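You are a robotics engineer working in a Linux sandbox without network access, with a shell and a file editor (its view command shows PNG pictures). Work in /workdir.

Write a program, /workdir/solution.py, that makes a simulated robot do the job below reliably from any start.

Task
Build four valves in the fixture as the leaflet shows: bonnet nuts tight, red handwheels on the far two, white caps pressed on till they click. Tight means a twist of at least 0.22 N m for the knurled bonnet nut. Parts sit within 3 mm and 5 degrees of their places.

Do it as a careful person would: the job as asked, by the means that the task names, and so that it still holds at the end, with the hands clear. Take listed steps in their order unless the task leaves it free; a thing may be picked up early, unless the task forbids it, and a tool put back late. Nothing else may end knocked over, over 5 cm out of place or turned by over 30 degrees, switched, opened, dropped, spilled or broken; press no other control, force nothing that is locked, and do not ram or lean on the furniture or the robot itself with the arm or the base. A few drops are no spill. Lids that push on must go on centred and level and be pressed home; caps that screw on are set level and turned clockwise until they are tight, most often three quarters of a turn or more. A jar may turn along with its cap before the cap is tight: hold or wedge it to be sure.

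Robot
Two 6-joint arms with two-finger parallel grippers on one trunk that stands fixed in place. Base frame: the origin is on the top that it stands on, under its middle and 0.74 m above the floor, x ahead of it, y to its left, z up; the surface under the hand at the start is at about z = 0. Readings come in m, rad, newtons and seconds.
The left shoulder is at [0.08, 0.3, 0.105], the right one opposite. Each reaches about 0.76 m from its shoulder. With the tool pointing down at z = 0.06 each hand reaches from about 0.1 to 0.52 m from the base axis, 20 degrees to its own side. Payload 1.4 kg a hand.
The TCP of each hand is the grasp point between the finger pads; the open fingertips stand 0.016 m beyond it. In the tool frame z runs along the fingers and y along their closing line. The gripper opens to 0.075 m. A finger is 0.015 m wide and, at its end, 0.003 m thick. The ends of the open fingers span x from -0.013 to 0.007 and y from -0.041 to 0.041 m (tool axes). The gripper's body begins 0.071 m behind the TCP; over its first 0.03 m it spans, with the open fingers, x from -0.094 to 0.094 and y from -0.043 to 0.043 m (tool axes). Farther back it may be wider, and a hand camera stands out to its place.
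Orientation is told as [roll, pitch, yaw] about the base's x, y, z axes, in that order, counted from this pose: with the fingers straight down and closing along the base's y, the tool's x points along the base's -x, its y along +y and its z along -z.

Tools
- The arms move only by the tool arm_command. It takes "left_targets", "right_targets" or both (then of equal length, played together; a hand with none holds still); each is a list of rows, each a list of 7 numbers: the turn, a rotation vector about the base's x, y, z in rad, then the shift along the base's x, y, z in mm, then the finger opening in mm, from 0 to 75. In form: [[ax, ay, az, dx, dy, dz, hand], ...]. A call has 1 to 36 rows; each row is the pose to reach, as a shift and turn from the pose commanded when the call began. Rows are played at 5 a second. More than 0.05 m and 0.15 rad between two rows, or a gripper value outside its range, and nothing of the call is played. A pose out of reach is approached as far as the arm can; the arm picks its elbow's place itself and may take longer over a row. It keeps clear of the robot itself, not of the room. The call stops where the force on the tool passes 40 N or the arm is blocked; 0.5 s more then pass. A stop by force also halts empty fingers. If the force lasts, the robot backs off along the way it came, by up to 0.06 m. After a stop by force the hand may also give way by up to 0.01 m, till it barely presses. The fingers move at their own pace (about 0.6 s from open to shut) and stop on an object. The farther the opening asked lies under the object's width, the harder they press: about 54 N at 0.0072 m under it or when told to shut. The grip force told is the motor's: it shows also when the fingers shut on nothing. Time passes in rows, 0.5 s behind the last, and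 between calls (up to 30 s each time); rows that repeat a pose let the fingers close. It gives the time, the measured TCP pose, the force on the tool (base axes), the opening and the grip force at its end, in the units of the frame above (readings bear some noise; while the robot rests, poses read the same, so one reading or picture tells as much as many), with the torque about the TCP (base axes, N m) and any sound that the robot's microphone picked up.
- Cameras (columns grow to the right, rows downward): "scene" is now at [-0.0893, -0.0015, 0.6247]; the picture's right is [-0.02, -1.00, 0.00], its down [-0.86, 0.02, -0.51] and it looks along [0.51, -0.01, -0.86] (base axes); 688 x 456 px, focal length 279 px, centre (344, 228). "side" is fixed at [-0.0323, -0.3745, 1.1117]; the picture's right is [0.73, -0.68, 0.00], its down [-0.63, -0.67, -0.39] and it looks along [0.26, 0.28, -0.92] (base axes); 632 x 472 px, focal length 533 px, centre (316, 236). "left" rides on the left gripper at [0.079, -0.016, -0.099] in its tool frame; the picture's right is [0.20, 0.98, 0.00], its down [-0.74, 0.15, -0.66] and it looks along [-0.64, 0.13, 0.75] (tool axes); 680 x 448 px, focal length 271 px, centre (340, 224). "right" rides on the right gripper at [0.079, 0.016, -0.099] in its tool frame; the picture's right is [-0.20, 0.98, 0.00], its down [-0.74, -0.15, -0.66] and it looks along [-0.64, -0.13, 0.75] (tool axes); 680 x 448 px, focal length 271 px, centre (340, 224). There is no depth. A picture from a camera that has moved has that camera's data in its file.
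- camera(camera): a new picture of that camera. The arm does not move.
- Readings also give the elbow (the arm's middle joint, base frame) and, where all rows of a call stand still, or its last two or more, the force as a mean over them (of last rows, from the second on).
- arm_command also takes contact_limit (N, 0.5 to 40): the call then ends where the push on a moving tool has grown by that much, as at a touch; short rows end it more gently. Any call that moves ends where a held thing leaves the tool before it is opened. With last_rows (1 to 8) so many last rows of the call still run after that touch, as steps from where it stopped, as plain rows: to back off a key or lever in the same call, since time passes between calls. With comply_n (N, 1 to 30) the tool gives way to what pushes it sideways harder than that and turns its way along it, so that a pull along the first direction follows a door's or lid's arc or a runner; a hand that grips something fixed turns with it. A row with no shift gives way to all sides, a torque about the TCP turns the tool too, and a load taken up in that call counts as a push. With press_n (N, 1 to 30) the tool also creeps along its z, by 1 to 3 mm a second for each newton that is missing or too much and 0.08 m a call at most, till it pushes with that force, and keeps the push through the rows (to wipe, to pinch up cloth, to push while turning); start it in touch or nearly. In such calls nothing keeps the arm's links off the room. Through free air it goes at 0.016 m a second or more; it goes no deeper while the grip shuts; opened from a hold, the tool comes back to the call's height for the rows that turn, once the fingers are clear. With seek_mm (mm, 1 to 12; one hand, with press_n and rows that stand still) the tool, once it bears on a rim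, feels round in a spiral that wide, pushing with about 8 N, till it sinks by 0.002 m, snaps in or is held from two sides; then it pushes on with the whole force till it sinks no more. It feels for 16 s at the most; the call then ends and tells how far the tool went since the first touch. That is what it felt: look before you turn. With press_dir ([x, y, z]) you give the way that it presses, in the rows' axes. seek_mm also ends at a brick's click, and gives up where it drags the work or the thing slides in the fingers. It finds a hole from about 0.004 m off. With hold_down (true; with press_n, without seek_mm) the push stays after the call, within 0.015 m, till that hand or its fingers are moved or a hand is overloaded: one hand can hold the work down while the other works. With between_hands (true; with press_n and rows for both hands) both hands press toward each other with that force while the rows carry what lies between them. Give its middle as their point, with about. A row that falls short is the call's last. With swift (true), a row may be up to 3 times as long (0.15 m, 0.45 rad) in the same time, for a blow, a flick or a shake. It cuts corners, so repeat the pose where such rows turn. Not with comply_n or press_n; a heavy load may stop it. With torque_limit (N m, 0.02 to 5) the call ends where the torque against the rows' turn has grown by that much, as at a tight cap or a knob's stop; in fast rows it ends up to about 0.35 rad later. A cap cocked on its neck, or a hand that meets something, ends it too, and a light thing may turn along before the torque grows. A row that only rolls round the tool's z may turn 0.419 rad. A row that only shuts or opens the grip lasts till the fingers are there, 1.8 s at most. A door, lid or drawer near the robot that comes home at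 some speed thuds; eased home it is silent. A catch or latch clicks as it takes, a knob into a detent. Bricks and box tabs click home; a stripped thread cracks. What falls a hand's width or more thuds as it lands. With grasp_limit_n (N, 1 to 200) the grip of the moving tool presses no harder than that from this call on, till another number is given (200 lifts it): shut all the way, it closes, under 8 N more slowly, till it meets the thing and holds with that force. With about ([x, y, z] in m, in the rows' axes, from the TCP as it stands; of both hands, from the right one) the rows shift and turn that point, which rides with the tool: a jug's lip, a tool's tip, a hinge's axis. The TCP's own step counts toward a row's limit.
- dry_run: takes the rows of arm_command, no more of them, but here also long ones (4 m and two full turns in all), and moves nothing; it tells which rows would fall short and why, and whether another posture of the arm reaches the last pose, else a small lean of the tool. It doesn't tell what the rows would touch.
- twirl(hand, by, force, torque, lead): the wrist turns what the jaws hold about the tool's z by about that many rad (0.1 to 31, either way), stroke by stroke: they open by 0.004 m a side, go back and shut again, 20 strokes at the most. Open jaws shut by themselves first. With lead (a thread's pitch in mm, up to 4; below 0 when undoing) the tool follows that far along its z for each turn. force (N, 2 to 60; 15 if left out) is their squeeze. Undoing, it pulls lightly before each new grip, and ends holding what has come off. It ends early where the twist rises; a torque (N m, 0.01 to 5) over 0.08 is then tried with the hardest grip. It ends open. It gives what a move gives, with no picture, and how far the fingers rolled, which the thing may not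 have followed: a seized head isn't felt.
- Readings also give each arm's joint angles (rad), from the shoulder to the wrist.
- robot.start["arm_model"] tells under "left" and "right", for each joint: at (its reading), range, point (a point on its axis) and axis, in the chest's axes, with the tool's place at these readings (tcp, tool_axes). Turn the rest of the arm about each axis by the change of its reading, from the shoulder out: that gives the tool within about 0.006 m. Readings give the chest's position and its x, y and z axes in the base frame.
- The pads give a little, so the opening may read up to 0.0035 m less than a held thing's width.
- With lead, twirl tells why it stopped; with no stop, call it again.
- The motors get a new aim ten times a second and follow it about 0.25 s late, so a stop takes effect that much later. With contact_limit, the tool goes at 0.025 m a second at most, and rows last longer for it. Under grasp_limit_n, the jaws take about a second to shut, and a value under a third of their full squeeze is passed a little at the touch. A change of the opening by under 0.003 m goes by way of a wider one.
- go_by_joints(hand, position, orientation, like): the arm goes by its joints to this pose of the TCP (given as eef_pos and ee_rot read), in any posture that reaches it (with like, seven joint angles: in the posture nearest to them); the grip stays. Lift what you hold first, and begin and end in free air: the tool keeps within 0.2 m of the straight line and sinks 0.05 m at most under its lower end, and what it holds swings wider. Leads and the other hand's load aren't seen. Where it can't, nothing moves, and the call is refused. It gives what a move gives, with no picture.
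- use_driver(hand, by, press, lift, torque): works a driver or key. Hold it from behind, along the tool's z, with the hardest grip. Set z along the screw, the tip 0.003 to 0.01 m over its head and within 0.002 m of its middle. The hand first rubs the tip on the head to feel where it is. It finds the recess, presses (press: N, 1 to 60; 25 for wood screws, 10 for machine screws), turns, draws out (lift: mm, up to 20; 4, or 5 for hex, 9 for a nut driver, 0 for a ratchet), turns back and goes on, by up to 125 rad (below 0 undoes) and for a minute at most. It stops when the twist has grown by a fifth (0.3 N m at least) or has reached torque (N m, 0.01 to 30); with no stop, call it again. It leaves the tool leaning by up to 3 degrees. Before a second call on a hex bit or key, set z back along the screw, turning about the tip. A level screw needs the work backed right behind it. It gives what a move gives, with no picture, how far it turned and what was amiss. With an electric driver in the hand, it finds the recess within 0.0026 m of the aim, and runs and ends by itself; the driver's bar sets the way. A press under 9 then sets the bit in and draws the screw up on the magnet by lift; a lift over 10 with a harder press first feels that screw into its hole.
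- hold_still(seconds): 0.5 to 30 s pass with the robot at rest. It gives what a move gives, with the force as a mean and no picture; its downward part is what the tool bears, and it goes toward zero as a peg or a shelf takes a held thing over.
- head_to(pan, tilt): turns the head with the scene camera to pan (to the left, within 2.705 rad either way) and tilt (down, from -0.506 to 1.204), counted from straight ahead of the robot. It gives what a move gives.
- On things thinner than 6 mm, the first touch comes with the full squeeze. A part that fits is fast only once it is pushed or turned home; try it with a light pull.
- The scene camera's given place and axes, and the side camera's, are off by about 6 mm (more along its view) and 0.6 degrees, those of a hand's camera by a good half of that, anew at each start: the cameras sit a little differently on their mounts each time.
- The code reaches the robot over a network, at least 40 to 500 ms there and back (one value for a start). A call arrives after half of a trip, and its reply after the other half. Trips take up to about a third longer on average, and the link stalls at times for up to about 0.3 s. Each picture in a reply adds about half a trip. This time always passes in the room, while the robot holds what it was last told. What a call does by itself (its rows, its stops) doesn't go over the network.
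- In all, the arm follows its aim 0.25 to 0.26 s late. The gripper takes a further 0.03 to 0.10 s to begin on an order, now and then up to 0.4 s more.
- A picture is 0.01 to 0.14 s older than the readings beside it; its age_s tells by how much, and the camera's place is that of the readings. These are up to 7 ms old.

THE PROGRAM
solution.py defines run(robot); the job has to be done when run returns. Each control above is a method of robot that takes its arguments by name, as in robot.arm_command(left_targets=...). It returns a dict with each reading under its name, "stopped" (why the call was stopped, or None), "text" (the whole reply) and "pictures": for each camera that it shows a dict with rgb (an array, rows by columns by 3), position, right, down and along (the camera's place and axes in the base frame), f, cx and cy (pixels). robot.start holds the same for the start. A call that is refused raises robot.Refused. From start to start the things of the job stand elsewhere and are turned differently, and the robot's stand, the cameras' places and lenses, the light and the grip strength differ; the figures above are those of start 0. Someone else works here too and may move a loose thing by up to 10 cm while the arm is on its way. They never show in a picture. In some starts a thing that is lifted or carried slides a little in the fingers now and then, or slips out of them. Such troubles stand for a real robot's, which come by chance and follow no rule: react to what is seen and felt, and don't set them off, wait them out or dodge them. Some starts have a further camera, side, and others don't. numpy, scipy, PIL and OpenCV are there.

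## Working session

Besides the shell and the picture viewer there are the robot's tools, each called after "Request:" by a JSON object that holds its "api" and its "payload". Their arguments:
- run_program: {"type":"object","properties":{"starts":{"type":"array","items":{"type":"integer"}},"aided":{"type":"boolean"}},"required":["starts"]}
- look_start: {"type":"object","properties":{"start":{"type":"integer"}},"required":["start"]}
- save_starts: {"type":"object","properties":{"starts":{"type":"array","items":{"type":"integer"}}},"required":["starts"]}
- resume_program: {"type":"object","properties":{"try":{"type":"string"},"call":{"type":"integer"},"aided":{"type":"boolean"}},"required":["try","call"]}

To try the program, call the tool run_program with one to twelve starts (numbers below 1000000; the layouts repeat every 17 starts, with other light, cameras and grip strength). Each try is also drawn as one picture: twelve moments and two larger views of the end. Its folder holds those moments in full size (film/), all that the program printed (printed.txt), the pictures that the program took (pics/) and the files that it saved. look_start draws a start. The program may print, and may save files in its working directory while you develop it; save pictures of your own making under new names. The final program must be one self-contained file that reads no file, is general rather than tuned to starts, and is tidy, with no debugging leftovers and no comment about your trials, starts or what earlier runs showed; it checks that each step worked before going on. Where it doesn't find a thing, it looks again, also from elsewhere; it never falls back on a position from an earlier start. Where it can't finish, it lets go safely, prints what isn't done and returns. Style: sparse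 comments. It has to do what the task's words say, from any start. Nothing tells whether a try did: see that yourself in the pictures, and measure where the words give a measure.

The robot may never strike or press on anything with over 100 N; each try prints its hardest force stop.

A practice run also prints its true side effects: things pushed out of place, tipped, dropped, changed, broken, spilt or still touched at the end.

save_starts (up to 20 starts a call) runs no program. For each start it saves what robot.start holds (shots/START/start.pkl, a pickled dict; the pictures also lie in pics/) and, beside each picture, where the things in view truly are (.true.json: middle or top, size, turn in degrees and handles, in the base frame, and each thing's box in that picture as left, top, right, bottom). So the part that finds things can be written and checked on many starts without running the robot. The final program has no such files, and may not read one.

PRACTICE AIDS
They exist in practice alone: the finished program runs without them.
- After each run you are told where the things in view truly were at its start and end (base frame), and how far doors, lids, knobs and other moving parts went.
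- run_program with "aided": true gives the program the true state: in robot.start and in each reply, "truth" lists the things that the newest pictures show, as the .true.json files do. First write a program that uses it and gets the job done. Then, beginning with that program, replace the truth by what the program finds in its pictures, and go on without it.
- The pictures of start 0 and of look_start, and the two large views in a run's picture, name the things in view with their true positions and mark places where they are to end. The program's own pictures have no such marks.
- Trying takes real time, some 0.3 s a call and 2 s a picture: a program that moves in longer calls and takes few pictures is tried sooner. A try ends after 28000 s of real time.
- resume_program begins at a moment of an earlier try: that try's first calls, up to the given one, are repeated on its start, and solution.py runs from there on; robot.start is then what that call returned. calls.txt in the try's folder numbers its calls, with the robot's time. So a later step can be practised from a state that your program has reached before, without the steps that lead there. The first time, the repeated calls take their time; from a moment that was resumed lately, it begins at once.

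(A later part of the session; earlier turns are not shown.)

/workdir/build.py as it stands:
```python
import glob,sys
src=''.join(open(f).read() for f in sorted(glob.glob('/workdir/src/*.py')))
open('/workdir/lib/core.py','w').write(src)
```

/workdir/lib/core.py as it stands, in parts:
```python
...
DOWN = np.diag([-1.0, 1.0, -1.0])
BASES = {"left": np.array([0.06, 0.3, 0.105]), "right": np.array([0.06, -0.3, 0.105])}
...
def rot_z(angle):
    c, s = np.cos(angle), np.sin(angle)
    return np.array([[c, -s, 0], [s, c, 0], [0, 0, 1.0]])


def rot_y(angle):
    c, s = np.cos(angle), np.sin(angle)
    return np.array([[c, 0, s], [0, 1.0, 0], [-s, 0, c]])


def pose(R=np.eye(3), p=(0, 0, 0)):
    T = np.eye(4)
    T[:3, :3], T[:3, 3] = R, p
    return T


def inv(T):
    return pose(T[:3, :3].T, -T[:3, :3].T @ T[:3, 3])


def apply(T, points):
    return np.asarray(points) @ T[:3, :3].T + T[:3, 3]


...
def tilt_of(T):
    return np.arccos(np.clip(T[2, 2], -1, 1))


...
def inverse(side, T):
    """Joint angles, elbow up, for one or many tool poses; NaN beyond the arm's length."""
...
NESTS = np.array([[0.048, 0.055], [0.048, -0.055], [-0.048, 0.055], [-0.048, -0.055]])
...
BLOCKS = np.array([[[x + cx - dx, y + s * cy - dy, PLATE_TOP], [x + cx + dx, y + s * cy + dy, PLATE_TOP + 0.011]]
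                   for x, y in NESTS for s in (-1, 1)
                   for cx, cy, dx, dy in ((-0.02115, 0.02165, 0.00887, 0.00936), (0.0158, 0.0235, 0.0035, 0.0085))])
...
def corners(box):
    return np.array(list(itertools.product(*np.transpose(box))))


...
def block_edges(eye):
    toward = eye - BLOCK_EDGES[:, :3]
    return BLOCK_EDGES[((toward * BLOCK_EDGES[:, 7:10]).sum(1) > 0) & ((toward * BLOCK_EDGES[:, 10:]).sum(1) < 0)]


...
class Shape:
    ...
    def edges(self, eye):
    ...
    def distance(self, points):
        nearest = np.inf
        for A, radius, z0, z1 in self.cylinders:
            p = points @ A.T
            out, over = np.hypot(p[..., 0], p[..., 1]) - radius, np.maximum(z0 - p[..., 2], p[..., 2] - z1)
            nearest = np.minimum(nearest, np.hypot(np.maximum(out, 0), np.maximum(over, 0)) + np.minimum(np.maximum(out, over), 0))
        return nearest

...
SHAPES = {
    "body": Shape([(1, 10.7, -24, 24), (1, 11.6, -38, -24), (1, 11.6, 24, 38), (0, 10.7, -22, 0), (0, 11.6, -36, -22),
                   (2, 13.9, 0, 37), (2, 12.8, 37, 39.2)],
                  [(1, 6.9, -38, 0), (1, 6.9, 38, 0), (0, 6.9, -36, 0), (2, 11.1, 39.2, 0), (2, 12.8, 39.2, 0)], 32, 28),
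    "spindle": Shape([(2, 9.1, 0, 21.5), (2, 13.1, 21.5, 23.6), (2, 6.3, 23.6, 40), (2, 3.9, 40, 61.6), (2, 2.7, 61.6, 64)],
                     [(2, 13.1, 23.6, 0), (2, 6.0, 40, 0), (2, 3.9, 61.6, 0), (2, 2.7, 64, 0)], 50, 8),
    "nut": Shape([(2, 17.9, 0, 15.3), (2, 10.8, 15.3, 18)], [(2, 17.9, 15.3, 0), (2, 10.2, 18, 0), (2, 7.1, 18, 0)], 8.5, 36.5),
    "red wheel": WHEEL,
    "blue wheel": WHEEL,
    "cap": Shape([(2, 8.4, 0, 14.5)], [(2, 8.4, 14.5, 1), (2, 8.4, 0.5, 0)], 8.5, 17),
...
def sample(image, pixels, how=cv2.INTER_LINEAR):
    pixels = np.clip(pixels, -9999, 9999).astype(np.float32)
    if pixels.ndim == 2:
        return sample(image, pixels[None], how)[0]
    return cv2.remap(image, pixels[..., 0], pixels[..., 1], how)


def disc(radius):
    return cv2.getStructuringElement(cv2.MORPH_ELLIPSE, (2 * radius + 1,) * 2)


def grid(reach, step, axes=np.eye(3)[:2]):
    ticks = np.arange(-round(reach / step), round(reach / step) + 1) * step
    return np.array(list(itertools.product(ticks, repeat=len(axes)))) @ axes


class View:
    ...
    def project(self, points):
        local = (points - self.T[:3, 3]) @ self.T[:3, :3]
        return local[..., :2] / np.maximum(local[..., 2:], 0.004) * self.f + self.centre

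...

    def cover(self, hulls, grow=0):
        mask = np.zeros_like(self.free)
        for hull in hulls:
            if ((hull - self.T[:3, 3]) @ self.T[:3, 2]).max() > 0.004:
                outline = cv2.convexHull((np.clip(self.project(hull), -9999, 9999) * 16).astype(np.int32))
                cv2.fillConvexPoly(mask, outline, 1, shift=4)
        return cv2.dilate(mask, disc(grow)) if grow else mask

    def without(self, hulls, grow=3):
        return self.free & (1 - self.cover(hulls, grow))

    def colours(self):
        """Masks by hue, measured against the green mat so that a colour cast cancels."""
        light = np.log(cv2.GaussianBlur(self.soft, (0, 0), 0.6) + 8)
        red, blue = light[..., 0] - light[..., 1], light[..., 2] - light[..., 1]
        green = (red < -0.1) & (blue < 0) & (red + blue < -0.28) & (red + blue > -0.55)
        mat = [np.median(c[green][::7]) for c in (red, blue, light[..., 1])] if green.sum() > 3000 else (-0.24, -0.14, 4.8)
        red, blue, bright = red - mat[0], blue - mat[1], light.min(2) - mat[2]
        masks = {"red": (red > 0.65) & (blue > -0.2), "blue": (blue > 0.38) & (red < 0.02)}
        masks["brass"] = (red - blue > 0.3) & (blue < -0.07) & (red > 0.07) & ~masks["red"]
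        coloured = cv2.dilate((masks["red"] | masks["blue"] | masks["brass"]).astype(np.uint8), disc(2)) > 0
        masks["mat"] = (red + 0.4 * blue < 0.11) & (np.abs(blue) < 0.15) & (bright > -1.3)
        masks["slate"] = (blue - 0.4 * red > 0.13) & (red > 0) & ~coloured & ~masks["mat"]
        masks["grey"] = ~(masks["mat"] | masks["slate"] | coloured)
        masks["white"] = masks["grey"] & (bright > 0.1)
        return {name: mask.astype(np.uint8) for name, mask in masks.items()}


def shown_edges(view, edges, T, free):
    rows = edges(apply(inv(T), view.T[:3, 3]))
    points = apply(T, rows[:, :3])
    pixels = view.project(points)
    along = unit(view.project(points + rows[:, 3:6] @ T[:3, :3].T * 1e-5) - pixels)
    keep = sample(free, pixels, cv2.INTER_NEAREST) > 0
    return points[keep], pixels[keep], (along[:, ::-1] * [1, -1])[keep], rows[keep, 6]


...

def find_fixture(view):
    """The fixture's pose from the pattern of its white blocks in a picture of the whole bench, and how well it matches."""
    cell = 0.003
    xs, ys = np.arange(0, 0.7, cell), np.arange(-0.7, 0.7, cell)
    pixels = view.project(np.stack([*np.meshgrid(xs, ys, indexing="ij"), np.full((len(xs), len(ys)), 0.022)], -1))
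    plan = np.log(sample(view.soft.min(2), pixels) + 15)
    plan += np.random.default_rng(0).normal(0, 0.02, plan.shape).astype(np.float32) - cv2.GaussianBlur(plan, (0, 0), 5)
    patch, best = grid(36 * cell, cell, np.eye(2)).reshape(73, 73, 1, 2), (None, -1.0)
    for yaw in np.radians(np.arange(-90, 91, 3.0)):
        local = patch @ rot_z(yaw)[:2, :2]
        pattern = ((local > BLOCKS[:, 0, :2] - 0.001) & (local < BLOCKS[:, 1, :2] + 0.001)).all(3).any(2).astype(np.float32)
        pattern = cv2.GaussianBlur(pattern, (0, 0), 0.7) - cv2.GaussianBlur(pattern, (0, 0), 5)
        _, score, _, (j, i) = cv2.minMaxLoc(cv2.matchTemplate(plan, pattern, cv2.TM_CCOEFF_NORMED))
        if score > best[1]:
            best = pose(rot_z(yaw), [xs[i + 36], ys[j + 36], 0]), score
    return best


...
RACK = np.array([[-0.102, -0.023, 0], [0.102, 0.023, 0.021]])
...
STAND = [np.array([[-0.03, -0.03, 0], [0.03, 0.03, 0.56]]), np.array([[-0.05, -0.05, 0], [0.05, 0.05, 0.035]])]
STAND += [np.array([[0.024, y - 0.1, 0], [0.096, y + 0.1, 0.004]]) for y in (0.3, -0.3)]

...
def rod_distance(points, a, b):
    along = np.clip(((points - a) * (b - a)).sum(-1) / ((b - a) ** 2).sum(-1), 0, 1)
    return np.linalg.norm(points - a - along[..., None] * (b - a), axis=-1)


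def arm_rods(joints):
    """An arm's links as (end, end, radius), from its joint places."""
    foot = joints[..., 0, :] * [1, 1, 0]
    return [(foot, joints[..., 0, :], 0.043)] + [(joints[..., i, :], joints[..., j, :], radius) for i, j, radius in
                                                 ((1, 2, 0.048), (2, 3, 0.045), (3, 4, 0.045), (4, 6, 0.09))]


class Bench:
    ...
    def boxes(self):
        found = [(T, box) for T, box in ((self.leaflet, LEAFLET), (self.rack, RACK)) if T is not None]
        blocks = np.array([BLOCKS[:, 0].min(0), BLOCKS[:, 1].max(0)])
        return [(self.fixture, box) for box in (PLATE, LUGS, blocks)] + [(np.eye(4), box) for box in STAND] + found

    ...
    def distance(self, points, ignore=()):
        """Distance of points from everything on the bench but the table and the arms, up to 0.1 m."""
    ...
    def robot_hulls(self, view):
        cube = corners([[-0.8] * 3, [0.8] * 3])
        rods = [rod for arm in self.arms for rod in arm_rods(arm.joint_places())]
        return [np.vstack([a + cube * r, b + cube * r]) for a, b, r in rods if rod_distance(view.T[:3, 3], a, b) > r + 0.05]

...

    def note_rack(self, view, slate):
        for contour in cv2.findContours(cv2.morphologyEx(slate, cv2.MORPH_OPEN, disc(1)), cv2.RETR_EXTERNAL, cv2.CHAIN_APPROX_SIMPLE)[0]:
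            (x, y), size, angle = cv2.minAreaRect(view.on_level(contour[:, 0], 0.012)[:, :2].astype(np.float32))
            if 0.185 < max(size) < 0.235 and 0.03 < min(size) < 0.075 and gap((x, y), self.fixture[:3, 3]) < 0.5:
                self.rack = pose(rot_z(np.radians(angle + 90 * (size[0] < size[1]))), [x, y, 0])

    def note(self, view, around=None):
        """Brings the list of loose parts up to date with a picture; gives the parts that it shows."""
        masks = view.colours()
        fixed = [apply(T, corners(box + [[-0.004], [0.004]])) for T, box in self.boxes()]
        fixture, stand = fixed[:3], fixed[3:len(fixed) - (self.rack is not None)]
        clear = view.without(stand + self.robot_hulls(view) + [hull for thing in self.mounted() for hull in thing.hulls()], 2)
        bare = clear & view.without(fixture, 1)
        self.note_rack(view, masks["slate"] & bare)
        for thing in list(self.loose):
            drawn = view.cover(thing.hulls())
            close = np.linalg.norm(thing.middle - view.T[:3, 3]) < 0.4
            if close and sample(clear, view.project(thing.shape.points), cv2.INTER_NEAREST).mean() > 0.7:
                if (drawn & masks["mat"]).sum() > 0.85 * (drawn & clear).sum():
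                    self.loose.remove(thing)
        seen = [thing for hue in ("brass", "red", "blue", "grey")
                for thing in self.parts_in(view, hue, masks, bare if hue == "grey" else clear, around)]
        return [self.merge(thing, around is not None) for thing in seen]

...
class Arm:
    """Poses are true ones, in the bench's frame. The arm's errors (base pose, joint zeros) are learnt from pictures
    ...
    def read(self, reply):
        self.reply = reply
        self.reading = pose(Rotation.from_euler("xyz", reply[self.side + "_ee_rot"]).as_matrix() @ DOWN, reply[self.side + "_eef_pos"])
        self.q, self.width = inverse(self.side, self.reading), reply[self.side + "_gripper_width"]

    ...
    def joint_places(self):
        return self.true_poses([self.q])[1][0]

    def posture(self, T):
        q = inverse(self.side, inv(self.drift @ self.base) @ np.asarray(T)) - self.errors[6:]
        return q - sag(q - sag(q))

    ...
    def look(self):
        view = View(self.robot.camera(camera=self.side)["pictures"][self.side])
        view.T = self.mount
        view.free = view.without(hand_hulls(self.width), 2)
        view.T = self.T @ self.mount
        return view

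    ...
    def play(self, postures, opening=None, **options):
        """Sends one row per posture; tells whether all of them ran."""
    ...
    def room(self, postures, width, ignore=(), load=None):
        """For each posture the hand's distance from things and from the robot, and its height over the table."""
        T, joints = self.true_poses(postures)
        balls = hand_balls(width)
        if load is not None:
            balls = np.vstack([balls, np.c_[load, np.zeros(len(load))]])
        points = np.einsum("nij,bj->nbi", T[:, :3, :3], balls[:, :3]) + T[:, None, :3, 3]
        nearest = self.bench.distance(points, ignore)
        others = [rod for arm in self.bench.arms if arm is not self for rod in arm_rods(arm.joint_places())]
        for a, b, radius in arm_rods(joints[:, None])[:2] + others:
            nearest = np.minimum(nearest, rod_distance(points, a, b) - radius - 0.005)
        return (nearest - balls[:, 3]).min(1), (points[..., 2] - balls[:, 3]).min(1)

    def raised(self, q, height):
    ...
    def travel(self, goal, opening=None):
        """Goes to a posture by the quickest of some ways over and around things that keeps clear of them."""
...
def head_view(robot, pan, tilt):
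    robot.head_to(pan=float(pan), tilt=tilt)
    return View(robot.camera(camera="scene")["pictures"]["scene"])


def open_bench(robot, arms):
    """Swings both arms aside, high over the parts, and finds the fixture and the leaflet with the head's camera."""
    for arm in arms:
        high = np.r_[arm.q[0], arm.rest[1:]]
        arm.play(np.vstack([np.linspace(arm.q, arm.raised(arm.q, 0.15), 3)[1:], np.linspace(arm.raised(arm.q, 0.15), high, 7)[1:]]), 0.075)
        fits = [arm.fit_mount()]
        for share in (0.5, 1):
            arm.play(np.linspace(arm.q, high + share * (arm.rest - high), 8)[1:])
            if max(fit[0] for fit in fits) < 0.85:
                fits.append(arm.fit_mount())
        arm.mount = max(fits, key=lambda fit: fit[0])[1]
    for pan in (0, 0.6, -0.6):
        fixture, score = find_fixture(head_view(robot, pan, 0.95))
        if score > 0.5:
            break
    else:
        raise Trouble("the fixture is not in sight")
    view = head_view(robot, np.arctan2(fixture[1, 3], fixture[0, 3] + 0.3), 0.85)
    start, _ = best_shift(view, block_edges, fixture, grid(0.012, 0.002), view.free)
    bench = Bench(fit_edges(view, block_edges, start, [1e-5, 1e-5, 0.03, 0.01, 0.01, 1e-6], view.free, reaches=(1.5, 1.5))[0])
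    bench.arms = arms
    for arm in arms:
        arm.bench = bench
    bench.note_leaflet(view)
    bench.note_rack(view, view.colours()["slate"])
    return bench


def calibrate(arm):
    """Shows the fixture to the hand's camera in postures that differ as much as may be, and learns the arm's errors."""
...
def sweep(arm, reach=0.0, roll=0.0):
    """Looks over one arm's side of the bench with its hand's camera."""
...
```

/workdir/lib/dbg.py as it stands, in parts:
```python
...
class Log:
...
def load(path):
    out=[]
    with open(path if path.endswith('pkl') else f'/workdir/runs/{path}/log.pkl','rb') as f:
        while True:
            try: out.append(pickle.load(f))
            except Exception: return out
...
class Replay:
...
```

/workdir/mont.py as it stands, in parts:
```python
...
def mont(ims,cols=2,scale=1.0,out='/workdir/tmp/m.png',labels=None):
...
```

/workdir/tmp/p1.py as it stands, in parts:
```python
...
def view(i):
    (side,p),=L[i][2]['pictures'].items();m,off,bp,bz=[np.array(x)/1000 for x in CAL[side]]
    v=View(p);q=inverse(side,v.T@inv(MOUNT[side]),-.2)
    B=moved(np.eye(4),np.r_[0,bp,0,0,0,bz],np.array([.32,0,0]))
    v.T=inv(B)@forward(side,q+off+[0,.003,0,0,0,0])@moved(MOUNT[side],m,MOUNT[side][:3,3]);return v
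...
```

View /workdir/tmp/m.png

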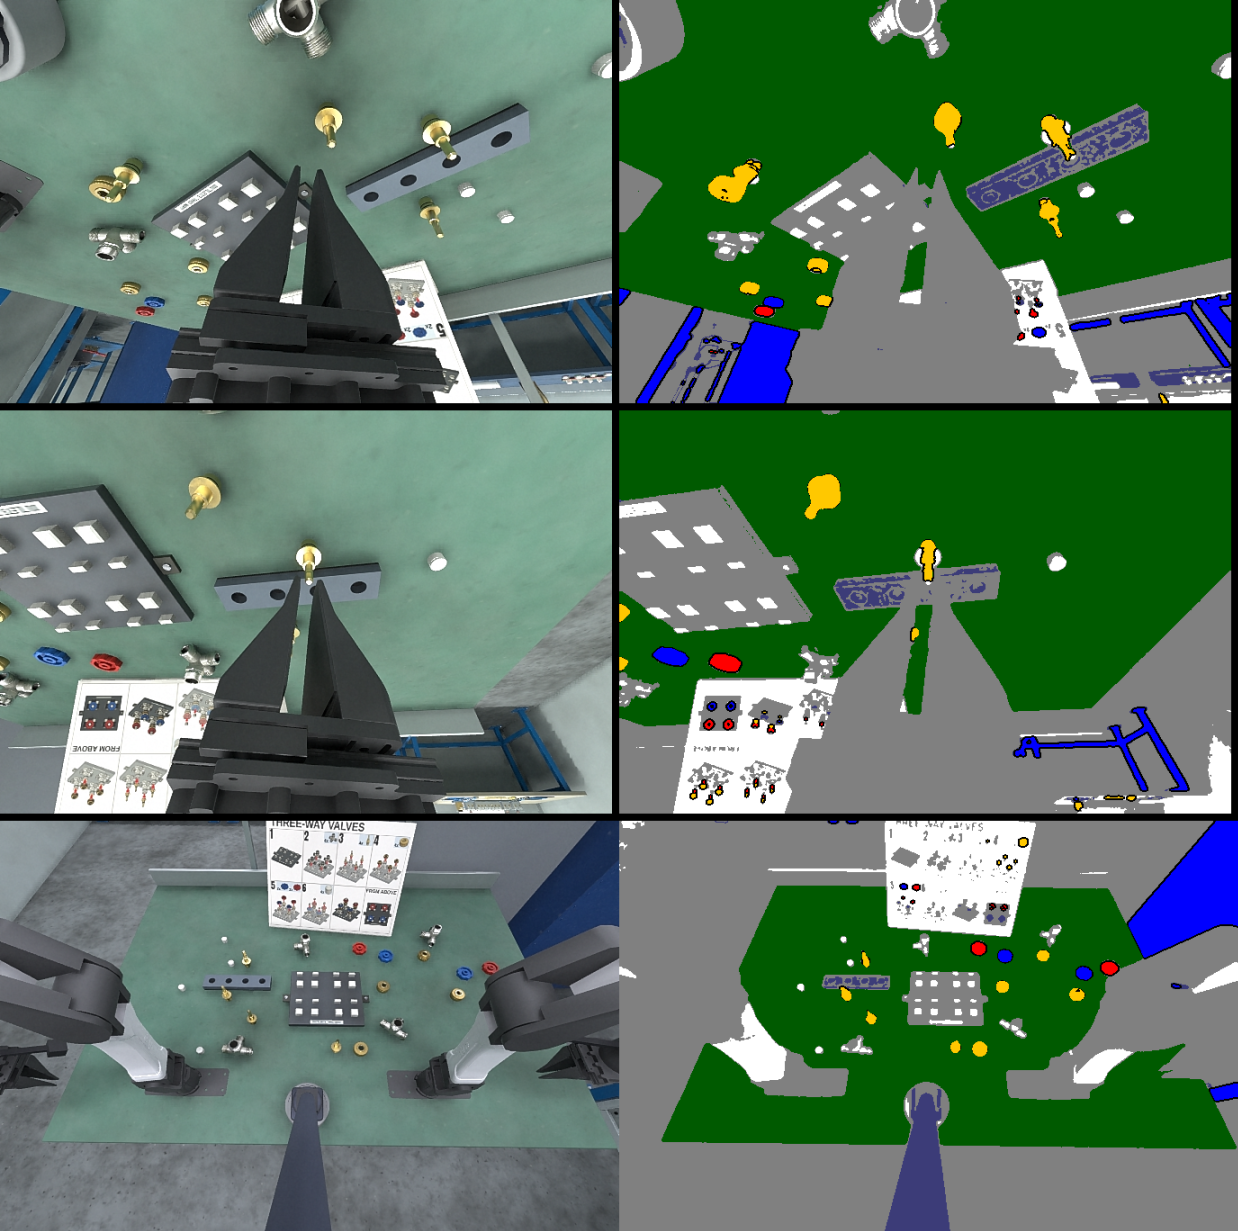

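```bash
cd /workdir && python3 - <<'EOF'
import re
p='src/b_vis.py'; s=open(p).read()
old=s[s.index("    def cover(self, hulls, grow=0):"):s.index("    def without(self")]
new='''    def cover(self, hulls, grow=0):
        mask = np.zeros_like(self.free)
        for hull in hulls:
            depth = (hull - self.T[:3, 3]) @ self.T[:3, 2] - 0.02
            front = depth > 0
            if front.any():
                share = depth[front, None] / (depth[front, None] - depth[~front])
                cuts = hull[front, None] + share[..., None] * (hull[~front] - hull[front, None])
                pixels = self.project(np.vstack([hull[front], cuts.reshape(-1, 3)]))
                cv2.fillConvexPoly(mask, cv2.convexHull((pixels * 16).astype(np.int32)), 1, shift=4)
        return cv2.dilate(mask, disc(grow)) if grow else mask

'''
s=s.replace(old,new)
old=s[s.index('        masks["brass"] = (red - blue'):s.index("def shown_edges")]
new='''        masks["mat"] = (red + 0.4 * blue < 0.11) & (np.abs(blue) < 0.15) & (bright > -1.3)
        masks["brass"] = (red - blue > 0.3) & (blue < -0.07) & (red > 0.07) & ~masks["red"]
        glint = (bright > 0.25) & (blue < 0.6 * red) & ~masks["mat"]
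        for _ in range(8):
            masks["brass"] |= glint & (cv2.dilate(masks["brass"].astype(np.uint8), disc(1)) > 0)
        coloured = cv2.dilate((masks["red"] | masks["blue"] | masks["brass"]).astype(np.uint8), disc(2)) > 0
        masks["grey"] = ~(masks["mat"] | coloured)
        masks["white"] = masks["grey"] & (bright > 0.1)
        return {name: mask.astype(np.uint8) for name, mask in masks.items()}


'''
s=s.replace(old,new)
old=s[s.index("def find_fixture(view):"):]
new='''def find_pattern(view, image, boxes, surround):
    """Where, seen from above, the image is highest on the boxes' tops and low round them; and how well that matches."""
    cell = 0.003
    xs, ys = np.arange(-0.1, 0.8, cell), np.arange(-0.85, 0.85, cell)
    level = np.full((len(xs), len(ys)), 0.75 * boxes[0, 1, 2] + 0.25 * boxes[0, 0, 2])
    plan = sample(image.astype(np.float32), view.project(np.stack([*np.meshgrid(xs, ys, indexing="ij"), level], -1)))
    plan += np.random.default_rng(0).normal(0, 0.02, plan.shape).astype(np.float32) - cv2.GaussianBlur(plan, (0, 0), surround)
    patch, best = grid(40 * cell, cell, np.eye(2)).reshape(81, 81, 1, 2), (None, -1.0)
    for yaw in np.radians(np.arange(-90, 91, 3.0)):
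        local = patch @ rot_z(yaw)[:2, :2]
        pattern = ((local > boxes[:, 0, :2] - 0.001) & (local < boxes[:, 1, :2] + 0.001)).all(3).any(2).astype(np.float32)
        pattern = cv2.GaussianBlur(pattern, (0, 0), 0.7) - cv2.GaussianBlur(pattern, (0, 0), surround)
        _, score, _, (j, i) = cv2.minMaxLoc(cv2.matchTemplate(plan, pattern, cv2.TM_CCOEFF_NORMED))
        if score > best[1]:
            best = pose(rot_z(yaw), [xs[i + 40], ys[j + 40], 0]), score
    return best
'''
s=s.replace(old,new)
open(p,'w').write(s)

p='src/c_bench.py'; s=open(p).read()
old=s[s.index("    def note_rack(self, view, slate):"):s.index("    def note(self, view, around=None):")]
new='''    def note_rack(self, view):
        masks = view.colours()
        clear = view.without([apply(T, corners(box)) for T, box in self.boxes()] + self.robot_hulls(view))
        dark = masks["grey"] - masks["white"] + 0.4 * (1 - masks["grey"]) * (1 - masks["mat"])
        rack, score = find_pattern(view, np.where(clear, dark, 0.2), RACK[None], 12)
        self.rack = rack if score > 0.6 else None
        return score

'''
s=s.replace(old,new).replace('''        self.note_rack(view, masks["slate"] & bare)\n''','')
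open(p,'w').write(s)
p='src/e_survey.py'; s=open(p).read()
s=s.replace('''        fixture, score = find_fixture(head_view(robot, pan, 0.95))
''','''        view = head_view(robot, pan, 0.95)
        fixture, score = find_pattern(view, np.log(view.soft.min(2) + 15), BLOCKS, 5)
''').replace('''bench.note_rack(view, view.colours()["slate"])''','bench.note_rack(view)')
open(p,'w').write(s)
EOF
python3 build.py
cat > lib/viz.py <<'EOF'
import cv2,numpy as np
from core import *
COL={'body':(255,0,255),'spindle':(0,255,255),'nut':(0,128,255),'red wheel':(255,255,255),'blue wheel':(255,255,0),'cap':(0,0,255)}
def draw(v,things=(),bench=None,scale=1,blocks=False):
    im=cv2.resize(np.ascontiguousarray(v.rgb[...,::-1]),None,fx=scale,fy=scale,interpolation=cv2.INTER_CUBIC)
    def dots(P,c):
        P=P[(P-v.T[:3,3])@v.T[:3,2]>0.01]
        for p in (v.project(P)+0.5)*scale:
            x,y=int(p[0]),int(p[1])
            if 0<=x<im.shape[1] and 0<=y<im.shape[0]: im[y,x]=c
    for t in things:
        dots(apply(t.T,t.shape.edges(apply(inv(t.T),v.T[:3,3]))[:,:3]),COL[t.kind])
    if bench is not None:
        if blocks: dots(apply(bench.fixture,block_edges(apply(inv(bench.fixture),v.T[:3,3]))[:,:3]),(0,0,255))
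        else:
          for T,box in bench.boxes():
            c=corners(box)
            for i in range(8):
                for j in (1,2,4):
                    if not i&j: dots(apply(T,np.linspace(c[i],c[i|j],40)),(0,255,0))
    return im
EOF
cat > tmp/t2.py <<'EOF'
import sys; sys.path[:0]=['/workdir/lib','/workdir']
from dbg import *
from core import *
from viz import *
from mont import mont
L=load('005_start0')
b=pickle.load(open('runs/005_start0/bench51.pkl','rb'))
a=b.arms[0]; b.arms[1].read(L[25][2])
print(b.note_rack(View(L[12][2]['pictures']['scene'])),b.rack)
ims=[]
for n in (53,55,57,26,28,30,32,14,20):
    if n<52:
        a.read(L[n-1][2]); a.robot=Replay(L,n-1); v=a.look()
    else:
        a.read(L[51][2]); v=View(L[n][2]['pictures']['scene'])
    t=time.time(); s=b.note(v); print(n,len(s),time.time()-t)
    ims+=[draw(v,b.loose,b)]
mont(ims,3,0.75)
for t in b.loose: print(t.kind,t.middle*1000,round(t.merit,2),round(tilt_of(t.T),2))
print(L[0][2]['truth'] if 0 else '')
EOF
python3 tmp/t2.py
```

```text
0.6627132892608643 [[ 1.    -0.     0.     0.608]
 [ 0.     1.     0.     0.608]
 [ 0.     0.     1.     0.   ]
 [ 0.     0.     0.     1.   ]]
53 9 0.15082645416259766
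55 8 0.19614863395690918
57 10 0.16173648834228516
26 4 0.23339414596557617
28 9 0.31856441497802734
30 6 0.1086881160736084
32 6 0.10139656066894531
14 3 0.1978447437286377
20 7 0.12206077575683594
spindle [153.9197 -72.8254  32.    ] 0.53 0.0
nut [ 154.1587 -137.8646    9.    ] 0.58 0.0
nut [ 354.9293 -218.6226    9.    ] 0.58 0.0
nut [ 470.8842 -364.3694    9.    ] 0.3 0.0
red wheel [ 509.985  -164.3969    6.95  ] 0.57 0.0
blue wheel [ 477.4848 -245.9317    6.95  ] 0.5 0.0
cap [148.5472 288.5812   7.6381] 1.01 0.0
body [ 210.6354 -236.808    25.4   ] 0.61 0.0
body [ 553.3857 -410.1252   25.4   ] 0.2 0.0
spindle [312.5078 241.0671  33.3739] 0.98 0.01
blue wheel [ 401.4949 -476.1247    6.95  ] 0.22 0.0
body [146.4486 189.4397  27.05  ] 0.88 0.01
cap [349.4873 384.4127   8.2748] 1.08 0.0
nut [ 316.6446 -429.3538    9.    ] 0.39 0.0
spindle [236.7299 159.6161  32.0834] 1.09 0.0
spindle [440.3068 198.3001  32.3322] 0.86 0.01
body [516.1219  12.5341  25.4   ] 0.5 0.0
cap [443.5027 250.6859   7.6248] 0.93 0.0
cap [548.9701 287.9198   7.25  ] 0.79 0.0
```

View /workdir/tmp/m.png

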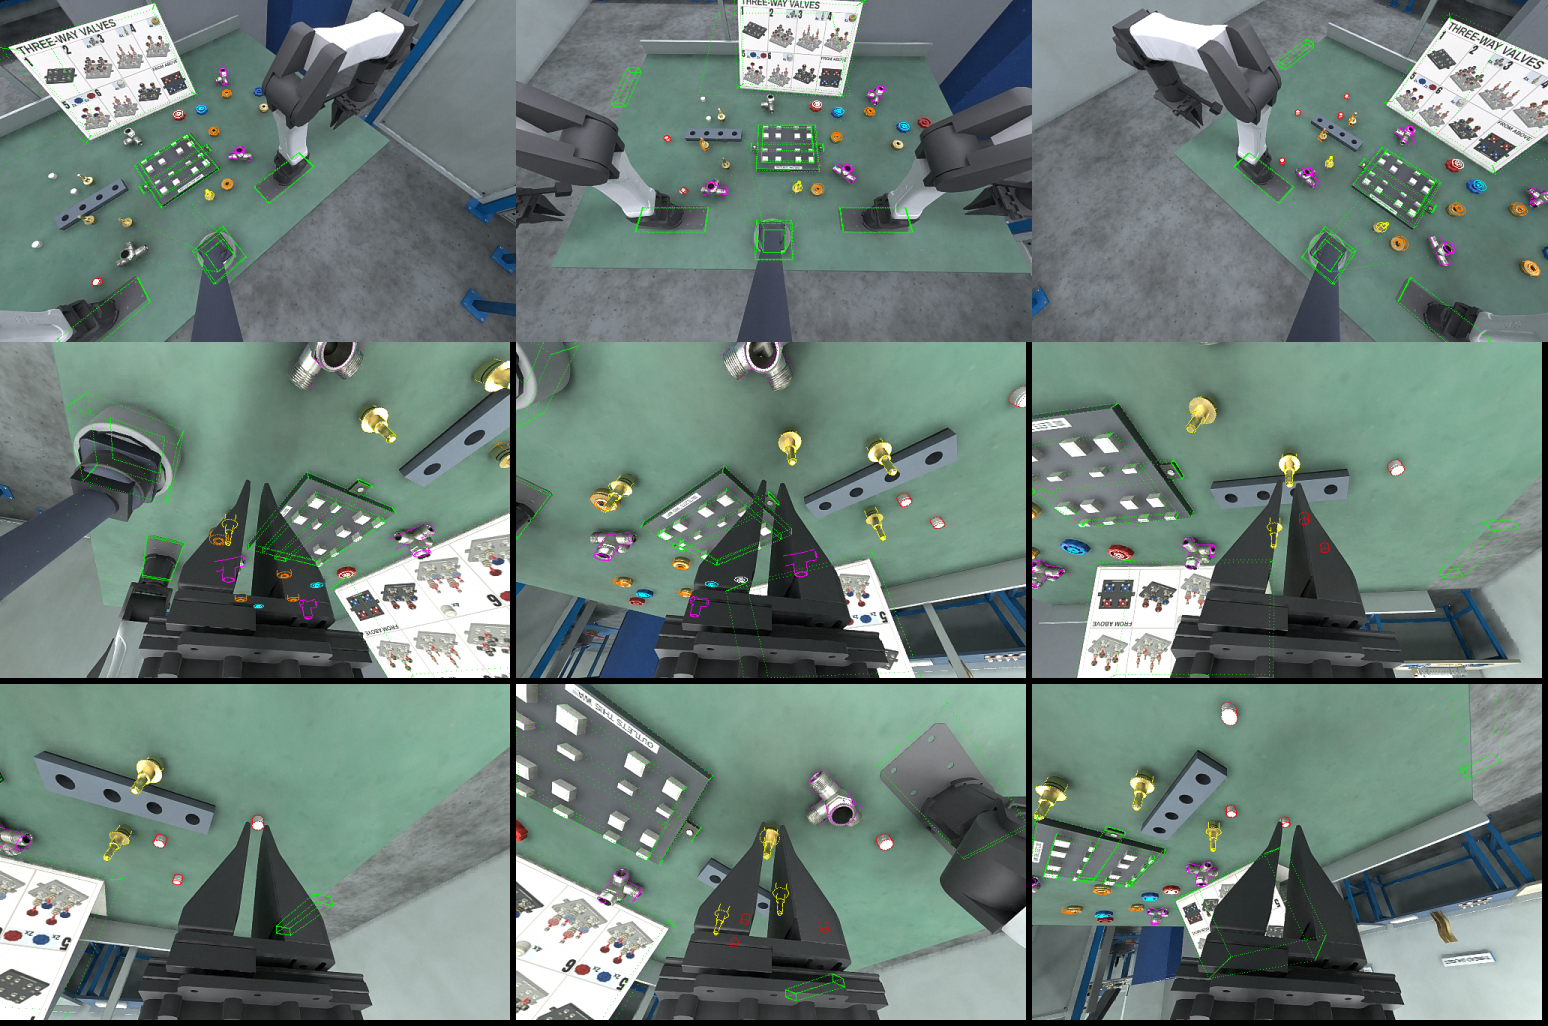

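```bash
cd /workdir && python3 - <<'EOF'
p='src/b_vis.py'; s=open(p).read()
s=s.replace('''        masks["white"] = masks["grey"] & (bright > 0.1)
''','''        masks["white"] = masks["grey"] & (bright > 0.1)
        masks["slate"] = masks["grey"] & (blue - 0.4 * red > 0.06)
''')
open(p,'w').write(s)
p='src/c_bench.py'; s=open(p).read()
s=s.replace('''        dark = masks["grey"] - masks["white"] + 0.4 * (1 - masks["grey"]) * (1 - masks["mat"])
        rack, score = find_pattern(view, np.where(clear, dark, 0.2), RACK[None], 12)
''','''        clear &= 1 - cv2.morphologyEx(1 - masks["mat"], cv2.MORPH_OPEN, disc(20))
        rack, score = find_pattern(view, clear * (masks["slate"] + masks["grey"] - masks["white"]), RACK[None], 12)
''').replace("[[0.024, y - 0.1, 0], [0.096, y + 0.1, 0.004]]","[[0.024, y - 0.11, 0], [0.096, y + 0.11, 0.004]]")
open(p,'w').write(s)
p='src/d_arm.py'; s=open(p).read()
s=s.replace('''        others = [rod for arm in self.bench.arms if arm is not self for rod in arm_rods(arm.joint_places())]
        for a, b, radius in arm_rods(joints[:, None])[:2] + others:
            nearest = np.minimum(nearest, rod_distance(points, a, b) - radius - 0.005)
        return (nearest - balls[:, 3]).min(1), (points[..., 2] - balls[:, 3]).min(1)
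''','''        others = [rod for arm in self.bench.arms if arm is not self for rod in arm_rods(arm.joint_places())]
        for a, b, radius in arm_rods(joints[:, None])[:2] + others:
            nearest = np.minimum(nearest, 3 * (rod_distance(points, a, b) - radius - balls[:, 3] - 0.005))
        return nearest.min(1), (points[..., 2] - balls[:, 3]).min(1)
''').replace("nearest = self.bench.distance(points, ignore)\n","nearest = self.bench.distance(points, ignore) - balls[:, 3]\n")
open(p,'w').write(s)
p='src/e_survey.py'; s=open(p).read()
s=s.replace('''    bench.note_rack(view)
    return bench
''','''    bench.note_rack(view)
    bench.note(view)
    return bench


def look_round(robot, bench):
    for pan in (-0.6, 0.6, 0):
        bench.note(head_view(robot, pan, 1.15))
''')
open(p,'w').write(s)
EOF
python3 build.py; python3 tmp/t2.py | head -4
cat > solution.py <<'EOF'
import os; os.environ['OPENBLAS_NUM_THREADS']='1'
import sys; sys.path.insert(0,'/workdir/lib')
from dbg import *
from core import *
def run(robot):
    robot=Log(robot); t=time.time()
    arms=[Arm(robot,s) for s in BASES]
    bench=open_bench(robot,arms)
    look_round(robot,bench)
    for a in arms:
        calibrate(a); sweep(a)
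    pickle.dump(bench,open(f'bench{robot.n}.pkl','wb'))
    print(robot.n,bench.fixture[:2,3],bench.leaflet is not None,bench.rack is not None,[sum(t.kind==k for t in bench.loose) for k in SHAPES],int(time.time()-t),int(time.process_time()))
    a=arms[int(bench.fixture[1,3]<0)]
    p=apply(bench.fixture,[*NESTS[0],0.115]); d=p-BASES[a.side]
    T=pose(rot_z(np.arctan2(d[1],d[0]))@rot_y(-0.25)@DOWN,p)
    a.travel(a.posture(T),0.02)
    rng=np.random.default_rng(0); q0=inverse(a.side,a.aim); q=q0.copy(); rec=[(q.copy(),a.q)]
    for k in range(40):
        q=q0+0.75*(q-q0)+rng.normal(0,1,6)*[0.008,0.008,0.01,0.014,0.014,0.014]
        a.play([q]); rec.append((q.copy(),a.q))
        if k%8==7: a.play([q]); rec.append((q.copy(),a.q))
    pickle.dump(rec,open('rec.pkl','wb'))
EOF
```

```text
0.3893672823905945 None
53 9 0.20484185218811035
55 8 0.2618069648742676
57 10 0.1884446144104004
```

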